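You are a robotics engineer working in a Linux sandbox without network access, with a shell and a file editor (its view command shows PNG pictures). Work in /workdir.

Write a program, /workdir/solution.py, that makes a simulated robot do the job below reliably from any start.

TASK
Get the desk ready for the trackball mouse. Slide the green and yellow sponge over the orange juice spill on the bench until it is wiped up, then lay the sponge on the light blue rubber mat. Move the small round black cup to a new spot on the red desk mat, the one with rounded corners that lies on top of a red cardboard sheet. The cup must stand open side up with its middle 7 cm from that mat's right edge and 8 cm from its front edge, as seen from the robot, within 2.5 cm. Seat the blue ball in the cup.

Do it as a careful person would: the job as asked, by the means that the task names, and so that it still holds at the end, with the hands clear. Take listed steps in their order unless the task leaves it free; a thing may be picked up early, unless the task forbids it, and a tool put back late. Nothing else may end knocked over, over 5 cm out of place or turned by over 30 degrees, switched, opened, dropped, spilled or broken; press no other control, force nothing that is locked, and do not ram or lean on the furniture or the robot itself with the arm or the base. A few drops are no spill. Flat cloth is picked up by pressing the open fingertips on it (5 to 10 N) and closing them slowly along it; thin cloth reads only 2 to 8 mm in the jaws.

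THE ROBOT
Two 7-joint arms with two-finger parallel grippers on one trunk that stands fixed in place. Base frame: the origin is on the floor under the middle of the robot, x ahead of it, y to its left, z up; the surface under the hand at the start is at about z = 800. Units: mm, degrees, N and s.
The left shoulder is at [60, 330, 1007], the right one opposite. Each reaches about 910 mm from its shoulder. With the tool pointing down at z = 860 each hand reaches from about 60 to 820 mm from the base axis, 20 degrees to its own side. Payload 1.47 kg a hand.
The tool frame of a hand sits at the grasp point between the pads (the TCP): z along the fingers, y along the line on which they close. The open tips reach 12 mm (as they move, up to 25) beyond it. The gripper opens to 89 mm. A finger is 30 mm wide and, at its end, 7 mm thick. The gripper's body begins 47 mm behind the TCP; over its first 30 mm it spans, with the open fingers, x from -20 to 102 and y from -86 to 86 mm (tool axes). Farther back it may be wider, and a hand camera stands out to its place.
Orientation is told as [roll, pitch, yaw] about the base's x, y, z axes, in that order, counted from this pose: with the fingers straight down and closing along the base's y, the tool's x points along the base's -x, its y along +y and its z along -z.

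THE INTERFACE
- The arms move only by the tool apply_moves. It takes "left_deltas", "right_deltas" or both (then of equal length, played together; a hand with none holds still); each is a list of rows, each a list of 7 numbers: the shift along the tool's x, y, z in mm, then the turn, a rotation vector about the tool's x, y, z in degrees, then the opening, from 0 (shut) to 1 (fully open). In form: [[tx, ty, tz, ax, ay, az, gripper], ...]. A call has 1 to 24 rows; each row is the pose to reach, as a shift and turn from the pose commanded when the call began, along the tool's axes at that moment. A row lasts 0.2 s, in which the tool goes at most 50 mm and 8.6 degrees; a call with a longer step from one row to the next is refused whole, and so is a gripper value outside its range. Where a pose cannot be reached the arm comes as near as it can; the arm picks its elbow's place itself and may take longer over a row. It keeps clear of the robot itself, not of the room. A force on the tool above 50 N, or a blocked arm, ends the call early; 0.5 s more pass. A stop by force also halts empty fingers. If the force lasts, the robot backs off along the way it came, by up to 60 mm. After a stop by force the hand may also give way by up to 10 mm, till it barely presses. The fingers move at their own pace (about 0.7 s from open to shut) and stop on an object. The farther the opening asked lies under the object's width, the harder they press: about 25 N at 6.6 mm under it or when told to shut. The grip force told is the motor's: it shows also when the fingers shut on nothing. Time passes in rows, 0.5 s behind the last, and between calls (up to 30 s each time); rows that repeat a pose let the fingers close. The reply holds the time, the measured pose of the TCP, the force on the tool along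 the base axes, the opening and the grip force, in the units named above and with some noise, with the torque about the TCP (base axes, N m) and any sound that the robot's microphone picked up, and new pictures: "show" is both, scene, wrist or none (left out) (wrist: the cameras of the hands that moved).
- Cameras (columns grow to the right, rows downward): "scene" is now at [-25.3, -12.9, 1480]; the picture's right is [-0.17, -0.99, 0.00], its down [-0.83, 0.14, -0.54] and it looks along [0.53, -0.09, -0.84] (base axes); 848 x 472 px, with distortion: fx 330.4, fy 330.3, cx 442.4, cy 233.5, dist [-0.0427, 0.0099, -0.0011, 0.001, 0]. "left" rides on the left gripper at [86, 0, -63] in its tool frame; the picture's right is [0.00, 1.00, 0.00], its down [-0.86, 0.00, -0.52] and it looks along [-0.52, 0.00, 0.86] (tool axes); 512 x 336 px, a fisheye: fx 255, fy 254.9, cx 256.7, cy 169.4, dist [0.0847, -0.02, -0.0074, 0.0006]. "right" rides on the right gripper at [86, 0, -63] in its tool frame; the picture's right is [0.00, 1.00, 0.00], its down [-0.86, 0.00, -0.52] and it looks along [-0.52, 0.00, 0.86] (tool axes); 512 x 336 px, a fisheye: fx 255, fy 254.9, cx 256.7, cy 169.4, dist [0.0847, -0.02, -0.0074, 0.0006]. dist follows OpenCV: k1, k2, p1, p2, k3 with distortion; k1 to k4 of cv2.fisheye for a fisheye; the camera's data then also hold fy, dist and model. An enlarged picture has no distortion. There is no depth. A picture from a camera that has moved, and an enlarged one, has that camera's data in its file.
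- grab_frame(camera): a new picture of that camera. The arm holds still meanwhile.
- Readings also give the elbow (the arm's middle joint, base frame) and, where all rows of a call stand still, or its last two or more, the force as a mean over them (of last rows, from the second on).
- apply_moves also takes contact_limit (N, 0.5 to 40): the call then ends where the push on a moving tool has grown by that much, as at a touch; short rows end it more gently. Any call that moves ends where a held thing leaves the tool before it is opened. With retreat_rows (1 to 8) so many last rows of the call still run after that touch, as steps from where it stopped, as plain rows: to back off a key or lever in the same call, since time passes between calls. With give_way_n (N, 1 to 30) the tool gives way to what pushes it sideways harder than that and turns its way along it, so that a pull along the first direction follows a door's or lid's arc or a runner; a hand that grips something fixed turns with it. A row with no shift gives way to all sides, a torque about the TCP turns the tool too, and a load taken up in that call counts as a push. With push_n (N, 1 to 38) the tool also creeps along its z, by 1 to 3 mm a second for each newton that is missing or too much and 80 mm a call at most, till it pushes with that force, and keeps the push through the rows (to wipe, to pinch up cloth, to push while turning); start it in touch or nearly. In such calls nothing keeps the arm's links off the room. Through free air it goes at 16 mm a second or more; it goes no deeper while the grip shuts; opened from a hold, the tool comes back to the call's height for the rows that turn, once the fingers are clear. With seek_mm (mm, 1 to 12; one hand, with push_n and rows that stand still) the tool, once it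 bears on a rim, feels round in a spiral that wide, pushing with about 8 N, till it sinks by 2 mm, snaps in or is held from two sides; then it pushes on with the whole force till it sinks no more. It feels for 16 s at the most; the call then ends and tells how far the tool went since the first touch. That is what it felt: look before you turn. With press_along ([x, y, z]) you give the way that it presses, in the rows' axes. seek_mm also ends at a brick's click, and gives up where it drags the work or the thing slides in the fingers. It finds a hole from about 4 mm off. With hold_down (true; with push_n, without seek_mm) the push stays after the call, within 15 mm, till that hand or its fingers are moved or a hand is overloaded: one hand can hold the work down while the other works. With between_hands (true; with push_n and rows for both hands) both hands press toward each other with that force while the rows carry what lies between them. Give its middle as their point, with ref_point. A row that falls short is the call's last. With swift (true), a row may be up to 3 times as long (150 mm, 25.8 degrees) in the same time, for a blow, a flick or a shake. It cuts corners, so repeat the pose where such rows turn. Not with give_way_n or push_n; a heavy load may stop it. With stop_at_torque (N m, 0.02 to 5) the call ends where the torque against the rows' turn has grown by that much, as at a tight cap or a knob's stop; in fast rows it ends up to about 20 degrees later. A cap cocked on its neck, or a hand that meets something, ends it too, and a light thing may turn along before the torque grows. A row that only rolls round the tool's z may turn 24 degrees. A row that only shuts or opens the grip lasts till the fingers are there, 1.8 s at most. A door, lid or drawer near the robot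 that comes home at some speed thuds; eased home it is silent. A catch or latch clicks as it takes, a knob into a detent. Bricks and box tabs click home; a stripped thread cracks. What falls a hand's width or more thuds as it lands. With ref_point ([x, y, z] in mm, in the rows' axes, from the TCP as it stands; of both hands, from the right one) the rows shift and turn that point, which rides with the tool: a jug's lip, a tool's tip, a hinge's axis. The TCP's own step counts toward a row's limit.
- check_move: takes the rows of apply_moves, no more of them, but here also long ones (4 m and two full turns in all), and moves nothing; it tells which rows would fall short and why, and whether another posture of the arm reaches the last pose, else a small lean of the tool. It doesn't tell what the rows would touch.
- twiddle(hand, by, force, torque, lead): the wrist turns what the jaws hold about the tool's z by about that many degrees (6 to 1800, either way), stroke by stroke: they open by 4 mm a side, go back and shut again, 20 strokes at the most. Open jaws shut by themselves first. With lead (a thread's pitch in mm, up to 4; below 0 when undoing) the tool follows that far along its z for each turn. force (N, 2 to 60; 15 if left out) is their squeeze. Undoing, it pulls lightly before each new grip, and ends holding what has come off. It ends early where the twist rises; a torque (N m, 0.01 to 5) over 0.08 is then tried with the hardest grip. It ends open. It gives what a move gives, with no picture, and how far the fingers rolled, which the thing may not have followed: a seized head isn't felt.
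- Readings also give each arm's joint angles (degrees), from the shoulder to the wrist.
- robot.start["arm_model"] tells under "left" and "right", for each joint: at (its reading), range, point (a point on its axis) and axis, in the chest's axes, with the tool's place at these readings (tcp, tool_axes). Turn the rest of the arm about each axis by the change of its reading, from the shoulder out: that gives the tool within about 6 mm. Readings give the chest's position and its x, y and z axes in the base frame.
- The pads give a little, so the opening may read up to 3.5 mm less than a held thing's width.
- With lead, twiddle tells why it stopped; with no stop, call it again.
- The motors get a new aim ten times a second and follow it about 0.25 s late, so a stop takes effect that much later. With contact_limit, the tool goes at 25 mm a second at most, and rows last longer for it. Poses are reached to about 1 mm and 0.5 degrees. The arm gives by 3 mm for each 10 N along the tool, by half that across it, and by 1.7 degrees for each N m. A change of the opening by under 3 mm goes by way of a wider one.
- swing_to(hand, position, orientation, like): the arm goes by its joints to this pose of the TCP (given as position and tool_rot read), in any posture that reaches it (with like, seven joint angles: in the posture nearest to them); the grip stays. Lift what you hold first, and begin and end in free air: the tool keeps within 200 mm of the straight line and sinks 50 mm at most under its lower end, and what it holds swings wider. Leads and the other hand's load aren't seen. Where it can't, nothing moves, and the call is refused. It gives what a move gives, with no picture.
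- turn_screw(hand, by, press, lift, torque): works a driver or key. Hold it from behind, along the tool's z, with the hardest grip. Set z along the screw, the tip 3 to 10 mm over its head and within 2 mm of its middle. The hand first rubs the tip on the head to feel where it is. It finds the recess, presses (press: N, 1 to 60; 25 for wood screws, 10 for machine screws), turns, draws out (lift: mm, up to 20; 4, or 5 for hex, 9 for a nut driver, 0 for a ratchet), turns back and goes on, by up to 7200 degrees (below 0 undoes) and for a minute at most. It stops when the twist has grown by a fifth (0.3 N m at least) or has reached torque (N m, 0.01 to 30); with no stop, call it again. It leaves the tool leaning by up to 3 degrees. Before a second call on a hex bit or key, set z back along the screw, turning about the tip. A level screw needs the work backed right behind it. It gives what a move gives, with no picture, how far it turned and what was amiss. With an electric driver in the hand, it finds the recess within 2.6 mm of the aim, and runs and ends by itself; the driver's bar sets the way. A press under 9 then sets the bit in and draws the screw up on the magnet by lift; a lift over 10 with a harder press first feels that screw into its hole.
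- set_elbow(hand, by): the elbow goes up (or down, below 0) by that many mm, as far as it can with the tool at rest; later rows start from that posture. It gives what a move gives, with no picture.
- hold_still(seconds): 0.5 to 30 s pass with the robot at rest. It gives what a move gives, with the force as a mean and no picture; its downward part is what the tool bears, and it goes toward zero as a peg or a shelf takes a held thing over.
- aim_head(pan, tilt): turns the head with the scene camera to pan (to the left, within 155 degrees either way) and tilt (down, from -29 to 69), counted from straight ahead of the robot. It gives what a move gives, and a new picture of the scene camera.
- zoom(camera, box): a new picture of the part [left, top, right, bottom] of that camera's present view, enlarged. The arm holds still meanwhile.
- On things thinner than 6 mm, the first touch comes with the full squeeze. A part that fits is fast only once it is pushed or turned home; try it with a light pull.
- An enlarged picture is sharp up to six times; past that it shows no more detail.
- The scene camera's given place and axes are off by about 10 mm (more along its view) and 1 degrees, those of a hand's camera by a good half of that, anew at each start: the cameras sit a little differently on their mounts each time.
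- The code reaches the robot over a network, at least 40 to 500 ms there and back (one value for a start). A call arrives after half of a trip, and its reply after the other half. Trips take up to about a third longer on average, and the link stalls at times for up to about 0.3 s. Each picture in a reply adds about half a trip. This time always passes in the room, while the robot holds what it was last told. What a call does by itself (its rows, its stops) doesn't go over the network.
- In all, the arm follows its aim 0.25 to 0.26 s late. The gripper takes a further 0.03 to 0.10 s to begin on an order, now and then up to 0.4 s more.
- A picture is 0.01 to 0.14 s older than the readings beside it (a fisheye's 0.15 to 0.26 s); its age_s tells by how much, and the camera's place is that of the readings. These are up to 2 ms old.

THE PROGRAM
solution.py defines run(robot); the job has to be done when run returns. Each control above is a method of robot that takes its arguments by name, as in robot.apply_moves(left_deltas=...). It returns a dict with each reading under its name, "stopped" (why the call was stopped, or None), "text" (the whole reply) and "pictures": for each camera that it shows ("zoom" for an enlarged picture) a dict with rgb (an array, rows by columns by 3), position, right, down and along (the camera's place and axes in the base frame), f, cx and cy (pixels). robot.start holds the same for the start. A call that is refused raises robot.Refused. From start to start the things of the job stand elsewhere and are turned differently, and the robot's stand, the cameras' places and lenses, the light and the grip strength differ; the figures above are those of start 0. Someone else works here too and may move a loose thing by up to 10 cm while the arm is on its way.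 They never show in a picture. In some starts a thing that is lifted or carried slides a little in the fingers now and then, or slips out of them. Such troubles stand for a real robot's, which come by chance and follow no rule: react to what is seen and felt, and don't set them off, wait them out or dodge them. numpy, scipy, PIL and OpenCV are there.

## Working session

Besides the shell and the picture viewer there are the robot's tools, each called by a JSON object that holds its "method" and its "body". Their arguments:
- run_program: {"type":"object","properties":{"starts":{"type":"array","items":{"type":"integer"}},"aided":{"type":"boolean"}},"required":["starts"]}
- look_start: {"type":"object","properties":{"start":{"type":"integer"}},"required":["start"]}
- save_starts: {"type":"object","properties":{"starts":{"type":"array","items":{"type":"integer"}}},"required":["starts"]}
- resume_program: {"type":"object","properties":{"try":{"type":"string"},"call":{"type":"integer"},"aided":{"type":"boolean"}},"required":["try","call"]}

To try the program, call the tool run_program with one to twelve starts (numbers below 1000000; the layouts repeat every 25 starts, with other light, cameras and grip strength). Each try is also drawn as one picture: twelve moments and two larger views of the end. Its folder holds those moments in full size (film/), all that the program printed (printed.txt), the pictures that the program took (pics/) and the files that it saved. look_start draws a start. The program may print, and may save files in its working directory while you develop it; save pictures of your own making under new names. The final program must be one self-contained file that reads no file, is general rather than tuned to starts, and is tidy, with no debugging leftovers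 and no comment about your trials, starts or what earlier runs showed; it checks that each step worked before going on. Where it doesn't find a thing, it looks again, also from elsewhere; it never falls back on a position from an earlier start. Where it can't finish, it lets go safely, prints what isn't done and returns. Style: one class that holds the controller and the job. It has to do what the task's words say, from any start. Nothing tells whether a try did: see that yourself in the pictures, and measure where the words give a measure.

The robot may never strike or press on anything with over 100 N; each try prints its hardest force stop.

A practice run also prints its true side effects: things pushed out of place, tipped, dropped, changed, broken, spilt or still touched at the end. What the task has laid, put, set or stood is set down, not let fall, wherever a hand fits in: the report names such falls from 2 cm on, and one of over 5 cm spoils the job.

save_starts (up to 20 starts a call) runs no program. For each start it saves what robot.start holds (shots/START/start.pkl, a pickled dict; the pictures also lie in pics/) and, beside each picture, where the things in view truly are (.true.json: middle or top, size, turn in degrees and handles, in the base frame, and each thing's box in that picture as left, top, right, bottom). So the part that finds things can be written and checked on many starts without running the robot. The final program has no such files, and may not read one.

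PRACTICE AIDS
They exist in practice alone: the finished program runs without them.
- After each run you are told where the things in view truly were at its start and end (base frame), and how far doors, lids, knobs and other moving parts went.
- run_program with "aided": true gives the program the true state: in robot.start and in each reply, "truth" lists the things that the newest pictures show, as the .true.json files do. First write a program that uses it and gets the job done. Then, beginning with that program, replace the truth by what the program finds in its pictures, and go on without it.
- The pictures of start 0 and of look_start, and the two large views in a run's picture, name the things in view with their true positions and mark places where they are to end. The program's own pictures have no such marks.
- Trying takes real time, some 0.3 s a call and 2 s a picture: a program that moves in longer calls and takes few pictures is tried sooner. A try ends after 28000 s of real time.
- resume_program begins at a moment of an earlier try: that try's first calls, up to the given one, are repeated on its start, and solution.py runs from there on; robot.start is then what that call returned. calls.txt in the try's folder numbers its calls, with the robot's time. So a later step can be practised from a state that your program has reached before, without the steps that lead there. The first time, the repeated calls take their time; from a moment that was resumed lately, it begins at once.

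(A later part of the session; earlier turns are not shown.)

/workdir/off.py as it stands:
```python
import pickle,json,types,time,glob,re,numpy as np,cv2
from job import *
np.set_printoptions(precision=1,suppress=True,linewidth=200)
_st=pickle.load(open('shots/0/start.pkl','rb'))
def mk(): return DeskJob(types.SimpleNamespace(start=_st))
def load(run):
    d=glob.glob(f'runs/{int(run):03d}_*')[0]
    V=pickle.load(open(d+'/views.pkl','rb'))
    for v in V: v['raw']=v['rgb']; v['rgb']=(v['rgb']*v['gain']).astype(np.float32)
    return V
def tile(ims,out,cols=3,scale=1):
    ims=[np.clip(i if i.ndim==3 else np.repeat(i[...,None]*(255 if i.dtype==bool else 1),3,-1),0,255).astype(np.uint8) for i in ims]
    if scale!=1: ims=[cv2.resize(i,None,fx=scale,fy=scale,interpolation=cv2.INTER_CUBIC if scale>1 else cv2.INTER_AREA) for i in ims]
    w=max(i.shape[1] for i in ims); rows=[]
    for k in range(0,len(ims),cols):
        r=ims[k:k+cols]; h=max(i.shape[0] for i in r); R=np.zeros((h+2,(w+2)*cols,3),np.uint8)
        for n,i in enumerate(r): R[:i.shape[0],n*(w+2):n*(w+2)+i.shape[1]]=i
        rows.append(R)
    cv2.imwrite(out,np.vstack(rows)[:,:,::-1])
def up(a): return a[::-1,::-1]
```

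View /workdir/tmp/a.png

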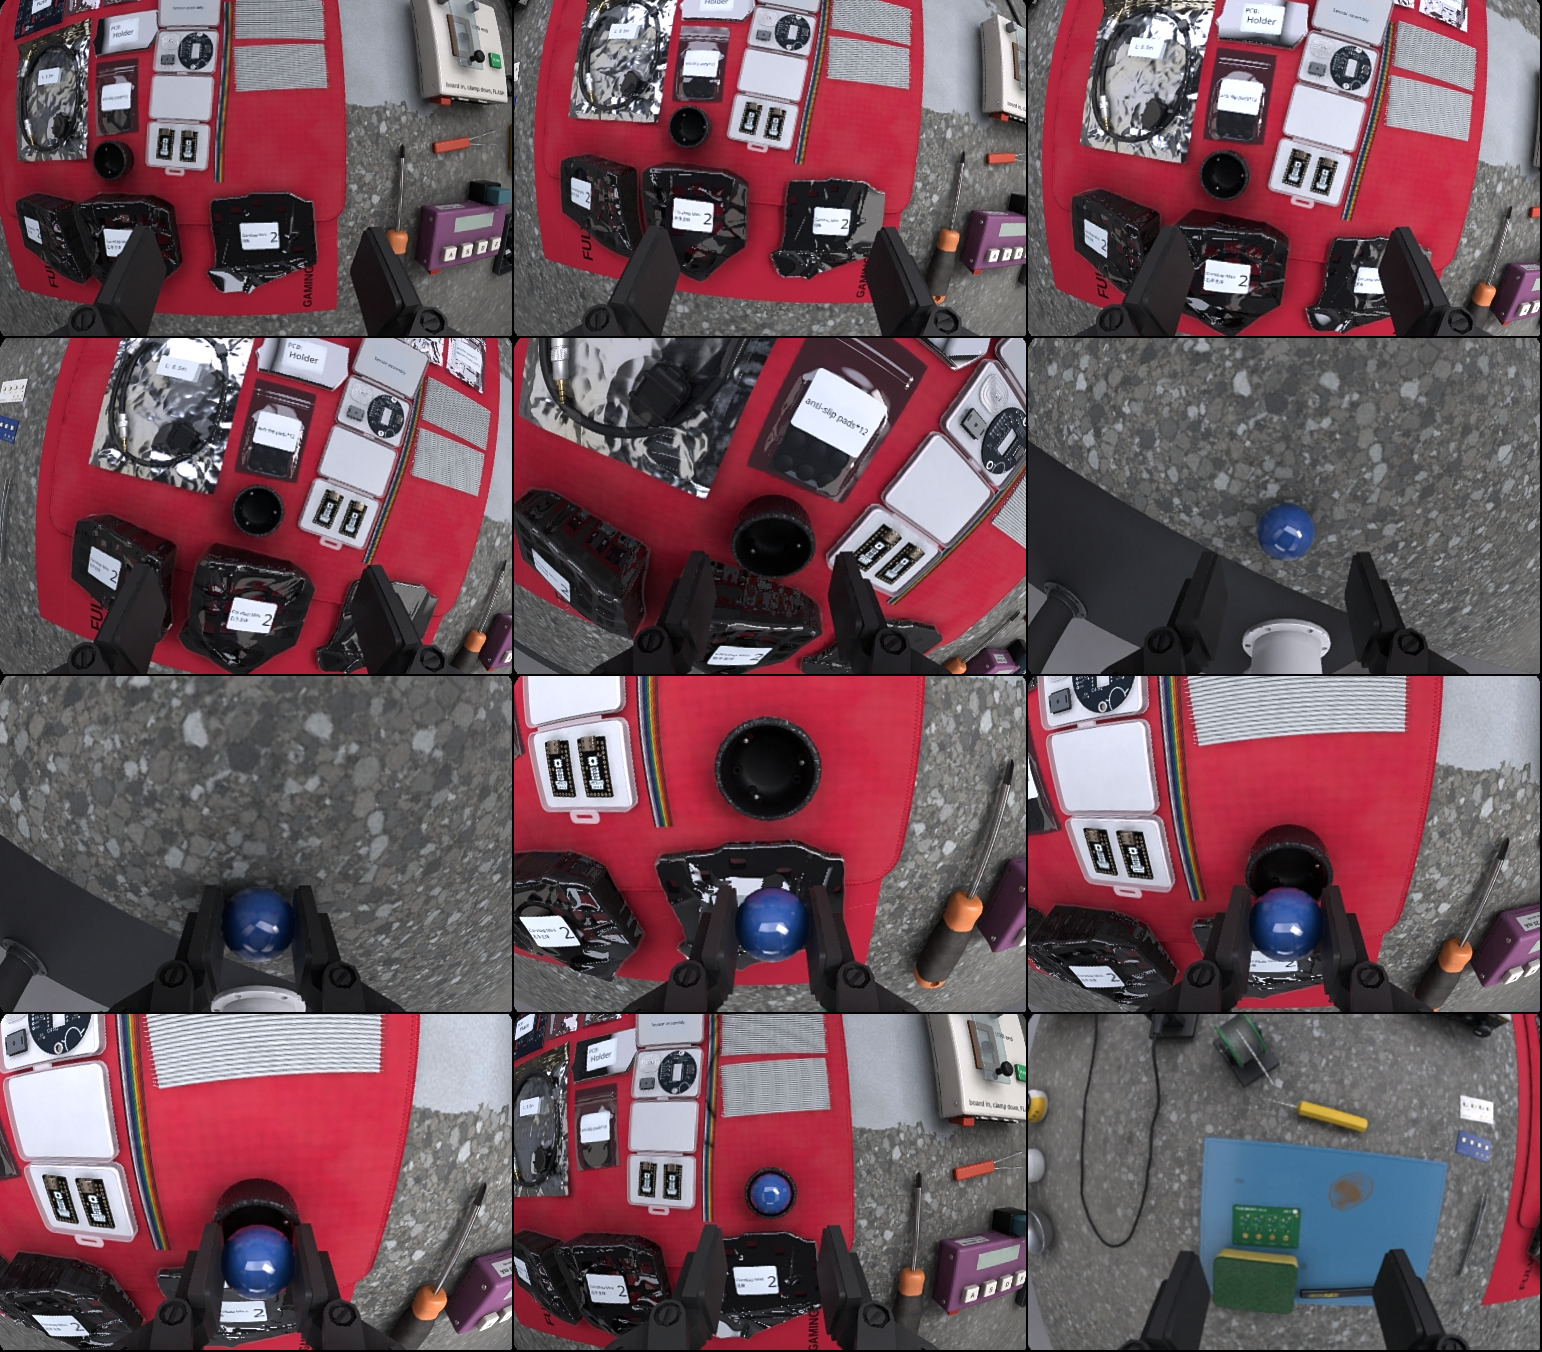

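View /workdir/tmp/b.png

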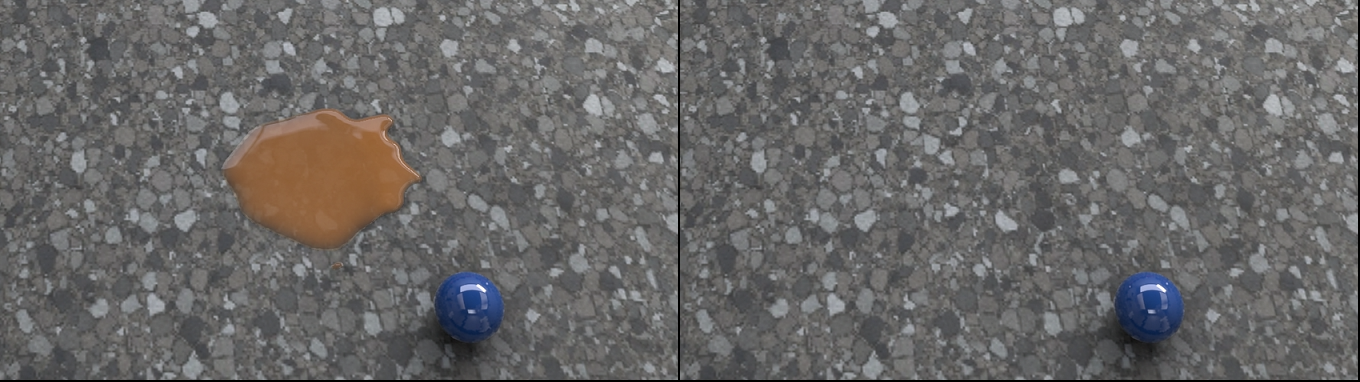

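```bash
cd /workdir && wc -l job.py devwrap.py off.py && sed -n 1,380p job.py
```

```text
  892 job.py
   35 devwrap.py
   20 off.py
  947 total
"""Wipe up the juice, put the sponge away, move the cup and seat the ball in it.

The left hand works the sponge, the right hand the cup and the ball. Lengths are in mm and
angles in degrees, in the base frame. A hand's pose is (x, y, z, heading, lean): the heading is
the side on which its camera stands out, the lean tips the fingers toward that side.
"""
import itertools

import cv2
import numpy as np
from numpy.linalg import norm
from scipy import ndimage
from scipy.optimize import least_squares
from scipy.spatial.transform import Rotation

# The robot.
SIDE = {"left": 1, "right": -1}
SHOULDER = np.array([60.0, 330.0, 1007.0])
PARK = np.array([250.0, 560.0, 1050.0])
PARK_HEADING = 50.0
PARK_JOINTS = [-50, -35, 0, 137, 0, 80, 0]
FINGERS_DOWN = np.diag([-1.0, 1.0, -1.0])
WRIST_BEHIND_TCP, WRIST_OFFSET = 247.0, 76.0
WRIST_RANGE = (185.0, 632.0)
FULL_OPENING = 89.0
TIP_REACH = ([34, 44, 58, 71, 89], [24.8, 23.6, 21.6, 18.5, 12.0])  # opening, tips beyond the TCP
ROW_TIME, MOST_ROWS, ROW_TURN = 0.2, 24, 7.0
FREE_SPEED, CARRY_SPEED, WIPE_SPEED, TOUCH_SPEED = 200.0, 70.0, 50.0, 15.0
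TOUCH_FORCE, WIPE_FORCE = 3.0, 6.0

# The things; heights count from the bench top.
BENCH_Z = 800.0
CLEAR_HEIGHT = 115.0
SPONGE_LENGTH, SPONGE_WIDTH, SPONGE_HEIGHT, SPONGE_GRIP = 90.0, 60.0, 32.0, 44.0
CUP_RADIUS, CUP_HEIGHT = 22.0, 22.0
BALL_RADIUS = 17.0
BLUE_MAT_HEIGHT, RED_MAT_HEIGHT = 3.0, 5.0
CUP_FROM_RIGHT, CUP_FROM_FRONT, CUP_TOLERANCE = 70.0, 80.0, 12.0
WORK_CENTRE, WORK_HALF = (610.0, 0.0), (480.0, 680.0)

# Hue range, least saturation and least value, with the bench balanced to a grey of 100.
COLOURS = {
    "green": (100, 160, 0.22, 25),
    "yellow": (40, 72, 0.30, 45),
    "orange": (10, 42, 0.22, 55),
    "red": (335, 368, 0.45, 35),
    "light blue": (197, 215, 0.16, 70),
    "blue": (214, 242, 0.35, 25),
}
TRIES = 8


class DeskJob:
    """The controller of both arms and the job that it does."""

    def __init__(self, robot):
        self.robot = robot
        self.state = robot.start
        self.opening = {hand: FULL_OPENING for hand in SIDE}
        self.mount_error = {camera: np.zeros(6) for camera in ("scene", *SIDE)}
        self.gain = {camera: np.ones(3) for camera in self.mount_error}
        self.mount = {}
        for hand in SIDE:
            picture, axes = robot.start["pictures"][hand], self.measured_axes(hand)
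            self.mount[hand] = ((picture["position"] - self.pose(hand)[:3]) @ axes, picture["along"] @ axes)
        self.bench = BENCH_Z
        self.spill = None
        self.red_mat = None
        self.cup = None

    # ------------------------------------------------------------------ arms

    @staticmethod
    def plane_axes(heading):
        """Columns: the level direction of this heading, and the one to its left."""
        cos, sin = np.cos(np.radians(heading)), np.sin(np.radians(heading))
        return np.array([[cos, -sin], [sin, cos]])

    @staticmethod
    def tool_axes(heading, lean):
        return Rotation.from_euler("ZY", [heading + 180, lean], degrees=True).as_matrix() @ FINGERS_DOWN

    def measured_axes(self, hand):
        return Rotation.from_euler("xyz", self.state[hand + "_tool_rot"], degrees=True).as_matrix() @ FINGERS_DOWN

    def pose(self, hand):
        _, pitch, yaw = self.state[hand + "_tool_rot"]
        return np.array([*self.state[hand + "_position"], yaw % 360 - 180, pitch])

    def holding(self, hand):
        return self.state[hand + "_grasp_force"] > 3.0

    @staticmethod
    def bearing(hand, point):
        """The heading from the shoulder to a point, at which the wrist is in mid range."""
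        return np.degrees(np.arctan2(point[1] - SIDE[hand] * SHOULDER[1], point[0] - SHOULDER[0]))

    def tip_pose(self, tips, heading, lean, opening):
        """The pose that puts the middle of the fingertips at this point."""
        reach = np.interp(opening, *TIP_REACH)
        return np.array([*(tips - reach * self.tool_axes(heading, lean)[:, 2]), heading, lean])

    def strain(self, hand, pose):
        """By how much a pose would overstretch or overfold the arm; 0 where it is comfortable."""
        along = self.tool_axes(*pose[3:])[:, 2]
        wrist = pose[:3] - WRIST_BEHIND_TCP * along - SHOULDER * [1, SIDE[hand], 1]
        distance = np.hypot(norm(np.cross(wrist, along)) - WRIST_OFFSET, wrist @ along)
        return max(WRIST_RANGE[0] - distance, distance - WRIST_RANGE[1], 0.0)

    def easy_lean(self, hand, poses_at, wanted=0.0):
        """The lean nearest to the wanted one at which all of poses_at(lean) are comfortable."""
        return min(np.arange(-24.0, 61.0, 2.0),
                   key=lambda lean: 10 * max(self.strain(hand, pose) for pose in poses_at(lean)) + abs(lean - wanted))

    def move(self, hand, *path, speed=FREE_SPEED, **options):
        """Run the hand straight from pose to pose; False if it was stopped or fell short."""
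        steps, last = [], self.pose(hand)
        for goal in path:
            way = goal - last
            count = int(np.ceil(max(1, norm(way[:3]) / (speed * ROW_TIME), norm(way[3:]) / ROW_TURN)))
            steps += [last + way * (i + 1) / count for i in range(count)]
            last = np.array(goal)
        steered = np.array([1, 1, "push_n" not in options])
        for first in range(0, len(steps), MOST_ROWS):
            here, axes, rows = self.pose(hand), self.measured_axes(hand), []
            for step in steps[first:first + MOST_ROWS]:
                shift = ((step - here)[:3] * steered) @ axes
                turn = Rotation.from_matrix(axes.T @ self.tool_axes(*step[3:])).as_rotvec(degrees=True)
                rows.append([*shift.tolist(), *turn.tolist(), self.opening[hand] / FULL_OPENING])
            self.state = self.robot.apply_moves(**{hand + "_deltas": rows}, **options)
            miss = self.pose(hand) - step
            if self.state["stopped"] or norm(miss[:3] * steered) > 9 or norm(miss[3:]) > 1.5:
                return False
        return True

    def move_exactly(self, hand, pose, speed=FREE_SPEED):
        """Move to a pose and take out what error remains."""
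        for _ in range(3):
            if not self.move(hand, pose, speed=speed):
                return False
            if norm((self.pose(hand) - pose)[:2]) < 0.9:
                break
        return True

    def at_height(self, hand, z):
        pose = self.pose(hand)
        pose[2] = z
        return pose

    def feel(self, hand, pose):
        """Move slowly to a pose; False if something is touched before it."""
        return self.move(hand, pose, speed=TOUCH_SPEED, contact_limit=TOUCH_FORCE)

    def rise(self, hand):
        """Go straight up until the hand is clear of everything on the bench."""
        pose = self.pose(hand)
        if pose[2] < self.bench + CLEAR_HEIGHT - 10:
            pose[2] = self.bench + CLEAR_HEIGHT
            lean = self.easy_lean(hand, lambda lean: [np.r_[pose[:4], lean]], pose[4])
            self.move(hand, np.r_[pose[:4], lean], speed=FREE_SPEED / 2)

    def travel(self, hand, pose):
        """Take an empty hand to a pose, above everything on the bench."""
        self.rise(hand)
        above = np.array(pose)
        above[2] = max(pose[2], self.bench + CLEAR_HEIGHT)
        above[4] = self.easy_lean(hand, lambda lean: [np.r_[above[:4], lean]], pose[4])
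        if self.move(hand, above, pose):
            return True
        self.park(hand)
        return self.move(hand, above, pose)

    def grip(self, hand, opening):
        self.opening[hand] = opening
        self.state = self.robot.apply_moves(**{hand + "_deltas": [[0, 0, 0, 0, 0, 0, opening / FULL_OPENING]] * 2})

    def park(self, hand):
        """Take the hand to the side, out of the head camera's view, with the elbow up."""
        position = PARK * [1, SIDE[hand], 1]
        if norm(self.pose(hand)[:3] - position) < 10:
            return
        self.rise(hand)
        for extra in (0, 40, 80):
            try:
                self.state = self.robot.swing_to(
                    hand=hand, position=(position + [extra, 0, 0]).tolist(), like=PARK_JOINTS,
                    orientation=[0, 0, (SIDE[hand] * PARK_HEADING) % 360 - 180])
                return
            except self.robot.Refused:
                self.move(hand, self.at_height(hand, self.pose(hand)[2] + 30))
        raise RuntimeError(f"the {hand} arm finds no way to its resting place")

    def release(self, hand):
        """Open the fingers a little and draw them out upward."""
        self.grip(hand, min(FULL_OPENING, self.state[hand + "_grip_width"] + (30 if hand == "left" else 12)))
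        self.move(hand, self.at_height(hand, self.pose(hand)[2] + 25), speed=CARRY_SPEED)
        self.rise(hand)

    def put_down(self, hand):
        """Lower what the hand holds until it stands on something, and let go."""
        if self.holding(hand):
            self.feel(hand, self.at_height(hand, self.bench + 20))
        self.release(hand)

    # --------------------------------------------------------------- cameras

    def picture(self, camera, around=None, half=None):
        """A new picture; enlarged to the patch of bench around a point, if one is given."""
        view = self.as_view(camera, self.robot.grab_frame(camera=camera)["pictures"][camera])
        if around is None:
            return view
        corners = [[*(around + np.multiply(half, sign)), self.bench] for sign in itertools.product((-1, 1), repeat=2)]
        pixels = np.clip(self.project(view, np.array(corners)), 0, view["rgb"].shape[1::-1])
        box = [*pixels.min(0).astype(int).tolist(), *pixels.max(0).astype(int).tolist()]
        return self.as_view(camera, self.robot.zoom(camera=camera, box=box)["pictures"]["zoom"])

    def as_view(self, camera, picture):
        """A picture with its colours balanced and its camera's place corrected."""
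        axes = np.column_stack([picture["right"], picture["down"], picture["along"]])
        origin, axes = self.corrected(np.array(picture["position"]), axes, self.mount_error[camera])
        rgb = (picture["rgb"] * self.gain[camera]).astype(np.float32)
        return {**picture, "rgb": rgb, "origin": origin, "axes": axes}

    @staticmethod
    def corrected(origin, axes, error):
        return origin + axes @ error[:3], axes @ Rotation.from_rotvec(error[3:6], degrees=True).as_matrix()

    @staticmethod
    def project(view, points):
        """The pixels (column, row) at which points appear."""
        x, y, z = np.moveaxis((points - view["origin"]) @ view["axes"], -1, 0)
        k = view.get("dist")
        if view.get("model") == "fisheye":
            radius = np.hypot(x, y) + 1e-9
            angle = np.minimum(np.arctan2(radius, z), 1.35)
            scale = angle * np.polyval([*k[::-1], 1], angle ** 2) / radius
            u, v = x * scale, y * scale
        else:
            u, v = x / np.maximum(z, 1), y / np.maximum(z, 1)
            if k is not None:
                square = np.minimum(u * u + v * v, 4)
                scale = np.polyval([k[4], k[1], k[0], 1], square)
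                u, v = (u * scale + 2 * k[2] * u * v + k[3] * (square + 2 * u * u),
                        v * scale + 2 * k[3] * u * v + k[2] * (square + 2 * v * v))
        return np.stack([view["cx"] + view["f"] * u, view["cy"] + view.get("fy", view["f"]) * v], -1)

    def sample(self, view, points):
        """The colours seen at a grid of points; black outside the picture."""
        pixels = self.project(view, points).astype(np.float32)
        return cv2.remap(view["rgb"], pixels[..., 0], pixels[..., 1], cv2.INTER_LINEAR)

    def top_view(self, view, centre, half, height, step=1.0, heading=0.0):
        """The picture laid onto a level plane: the place (x, y) and the colour of each cell."""
        offsets = np.meshgrid(*(np.arange(-h, h + step / 2, step) for h in np.broadcast_to(half, 2)), indexing="ij")
        places = np.asarray(centre)[:2] + np.stack(offsets, -1) @ self.plane_axes(heading).T
        return places, self.sample(view, np.dstack([places, np.full(places.shape[:2], self.bench + height)]))

    @staticmethod
    def coloured(rgb, name):
        first, last, saturation, value = COLOURS[name]
        hsv = cv2.cvtColor(rgb, cv2.COLOR_RGB2HSV)
        return ((hsv[..., 0] - first) % 360 <= last - first) & (hsv[..., 1] > saturation) & (hsv[..., 2] > value)

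    @staticmethod
    def disc(radius):
        return cv2.getStructuringElement(cv2.MORPH_ELLIPSE, (2 * int(radius) + 1,) * 2)

    def morph(self, mask, operation, radius):
        return cv2.morphologyEx(mask.astype(np.uint8), operation, self.disc(radius)) > 0

    @staticmethod
    def blobs(mask, least):
        """The connected parts of a mask that have at least so many cells, largest first."""
        _, labels, stats, _ = cv2.connectedComponentsWithStats(mask.astype(np.uint8))
        areas = stats[1:, cv2.CC_STAT_AREA]
        return [labels == index + 1 for index in np.argsort(-areas) if areas[index] >= least]

    @staticmethod
    def rectangle(points):
        """The centre, length, width and lengthwise heading of the rectangle around points."""
        centre, (length, width), heading = cv2.minAreaRect(points.astype(np.float32))
        if length < width:
            length, width, heading = width, length, heading + 90
        return np.array(centre), length, width, heading

    def look_at(self, hand, point, distance, lean=24.0, turn=0.0):
        """Aim the hand's camera at a place on the bench from this distance and take a picture."""
        heading = self.bearing(hand, point) + turn
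        place, along = self.mount[hand]

        def pose_at(lean):
            position = np.r_[point[:2], self.bench] - self.tool_axes(heading, lean) @ (place + distance * along)
            position[2] = max(position[2], self.bench + CLEAR_HEIGHT)
            return np.r_[position, heading, lean]

        self.travel(hand, pose_at(self.easy_lean(hand, lambda lean: [pose_at(lean)], lean)))
        return self.picture(hand)

    def search(self, hand, find, what):
        """Look for a thing with the head camera, then with the hand's from several places."""
        self.park(hand)
        found = find(self.picture("scene"))
        for x, y in itertools.product((380, 640), (100, 400, -150)):
            if found is None and not self.holding(hand):
                found = find(self.look_at(hand, np.array([x, SIDE[hand] * y]), 300))
        if found is None:
            raise RuntimeError(f"the {what} is not to be seen")
        return found

    # ----------------------------------------------------------- calibration

    def balance(self, camera, view, centre):
        """Set the camera's colour gains so that the bench comes out a grey of 100."""
        rgb = self.top_view(view, centre, (110, 200), 0, step=2)[1].reshape(-1, 3)
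        rgb = rgb[rgb.min(1) > 0.7 * rgb.max(1) + 1]
        level = rgb.mean(1, keepdims=True)
        self.gain[camera] = self.gain[camera] * 100 / (np.median(rgb / level, 0) * np.median(level))

    def matches(self, views, centre, reach):
        """Pairs of places at which two views show the same speck of the bench top."""
        grains, usable, size = [], True, 16
        for view in views:
            places, rgb = self.top_view(view, centre, 120 + reach, 0)
            grey = rgb.mean(-1)
            grains.append(cv2.GaussianBlur(grey, (0, 0), 1.2) - cv2.GaussianBlur(grey, (0, 0), 6))
            steep = norm(places - view["origin"][:2], axis=-1) < 1.5 * (view["origin"][2] - self.bench)
            smooth = cv2.blur(rgb, (5, 5))
            usable = usable & steep & (rgb.min(-1) > 0) & (smooth.min(-1) > 0.7 * smooth.max(-1)) & (grey > 25)
        usable = cv2.blur(usable.astype(np.float32), (2 * size + 1,) * 2) > 0.98
        pairs, span = [], size + reach
        for i, j in itertools.product(range(span, len(places) - span, 14), repeat=2):
            if not usable[i, j]:
                continue
            fit = cv2.matchTemplate(grains[1][i - span:i + span + 1, j - span:j + span + 1],
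                                    grains[0][i - size:i + size + 1, j - size:j + size + 1], cv2.TM_CCOEFF_NORMED)
            a, b = np.unravel_index(fit.argmax(), fit.shape)
            if fit[a, b] > 0.65 and 0 < min(a, b) and max(a, b) < 2 * reach:
                peak = [(low - high) / (2 * (low - 2 * top + high) - 1e-9)
                        for low, top, high in (fit[a - 1:a + 2, b], fit[a, b - 1:b + 2])]
                pairs.append((places[i, j], places[i, j] + np.array([a, b]) + peak - reach))
        return np.array(pairs).reshape(-1, 2, 2)

    def replaced(self, view, places, error, bench):
        """Where places seen on the bench would lie, had the camera this error and the bench this height."""
        origin, axes = self.corrected(view["origin"], view["axes"], error)
        rays = (np.c_[places, np.full(len(places), self.bench)] - view["origin"]) @ view["axes"] @ axes.T
        return origin[:2] + rays[:, :2] * (bench - origin[2]) / rays[:, 2:]

    @staticmethod
    def robust_fit(misfit, count):
        """The unknowns that make the misfits least, and the typical misfit that remains."""
        rough = least_squares(misfit, np.zeros(count), loss="soft_l1", f_scale=0.5)
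        fine = least_squares(misfit, rough.x, loss="cauchy", f_scale=0.5)
        return fine.x, np.median(np.abs(fine.fun))

    def calibrate_hand(self, hand, centre):
        """Find how the hand's camera truly sits, from how the bench's grain shifts between views."""
        views = [self.look_at(hand, centre, distance, lean, turn) for distance, lean, turn in
                 ((290, 20, 0), (250, 0, 55), (250, -18, 0), (250, 0, -55))]
        pairs = [(pair, self.matches(pair, centre, 24)) for pair in itertools.combinations(views, 2)]
        if sum(len(places) >= 15 for _, places in pairs) < 4:
            return None

        def misfit(unknowns):
            error, bench = unknowns[:6], self.bench + unknowns[6]
            gaps = [self.replaced(one, places[:, 0], error, bench) - self.replaced(other, places[:, 1], error, bench)
                    for (one, other), places in pairs]
            return np.r_[np.concatenate(gaps).ravel(), unknowns / [5, 5, 5, 0.7, 0.7, 0.7, 2]]

        unknowns, left_over = self.robust_fit(misfit, 7)
        if left_over > 0.8:
            return None
        self.balance(hand, views[0], centre)
        self.mount_error[hand] = unknowns[:6]
        return self.as_view(hand, views[0]), self.bench + unknowns[6]

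    def calibrate(self):
        """Calibrate both hand cameras, then the head camera against them."""
        for hand in SIDE:
            self.park(hand)
```

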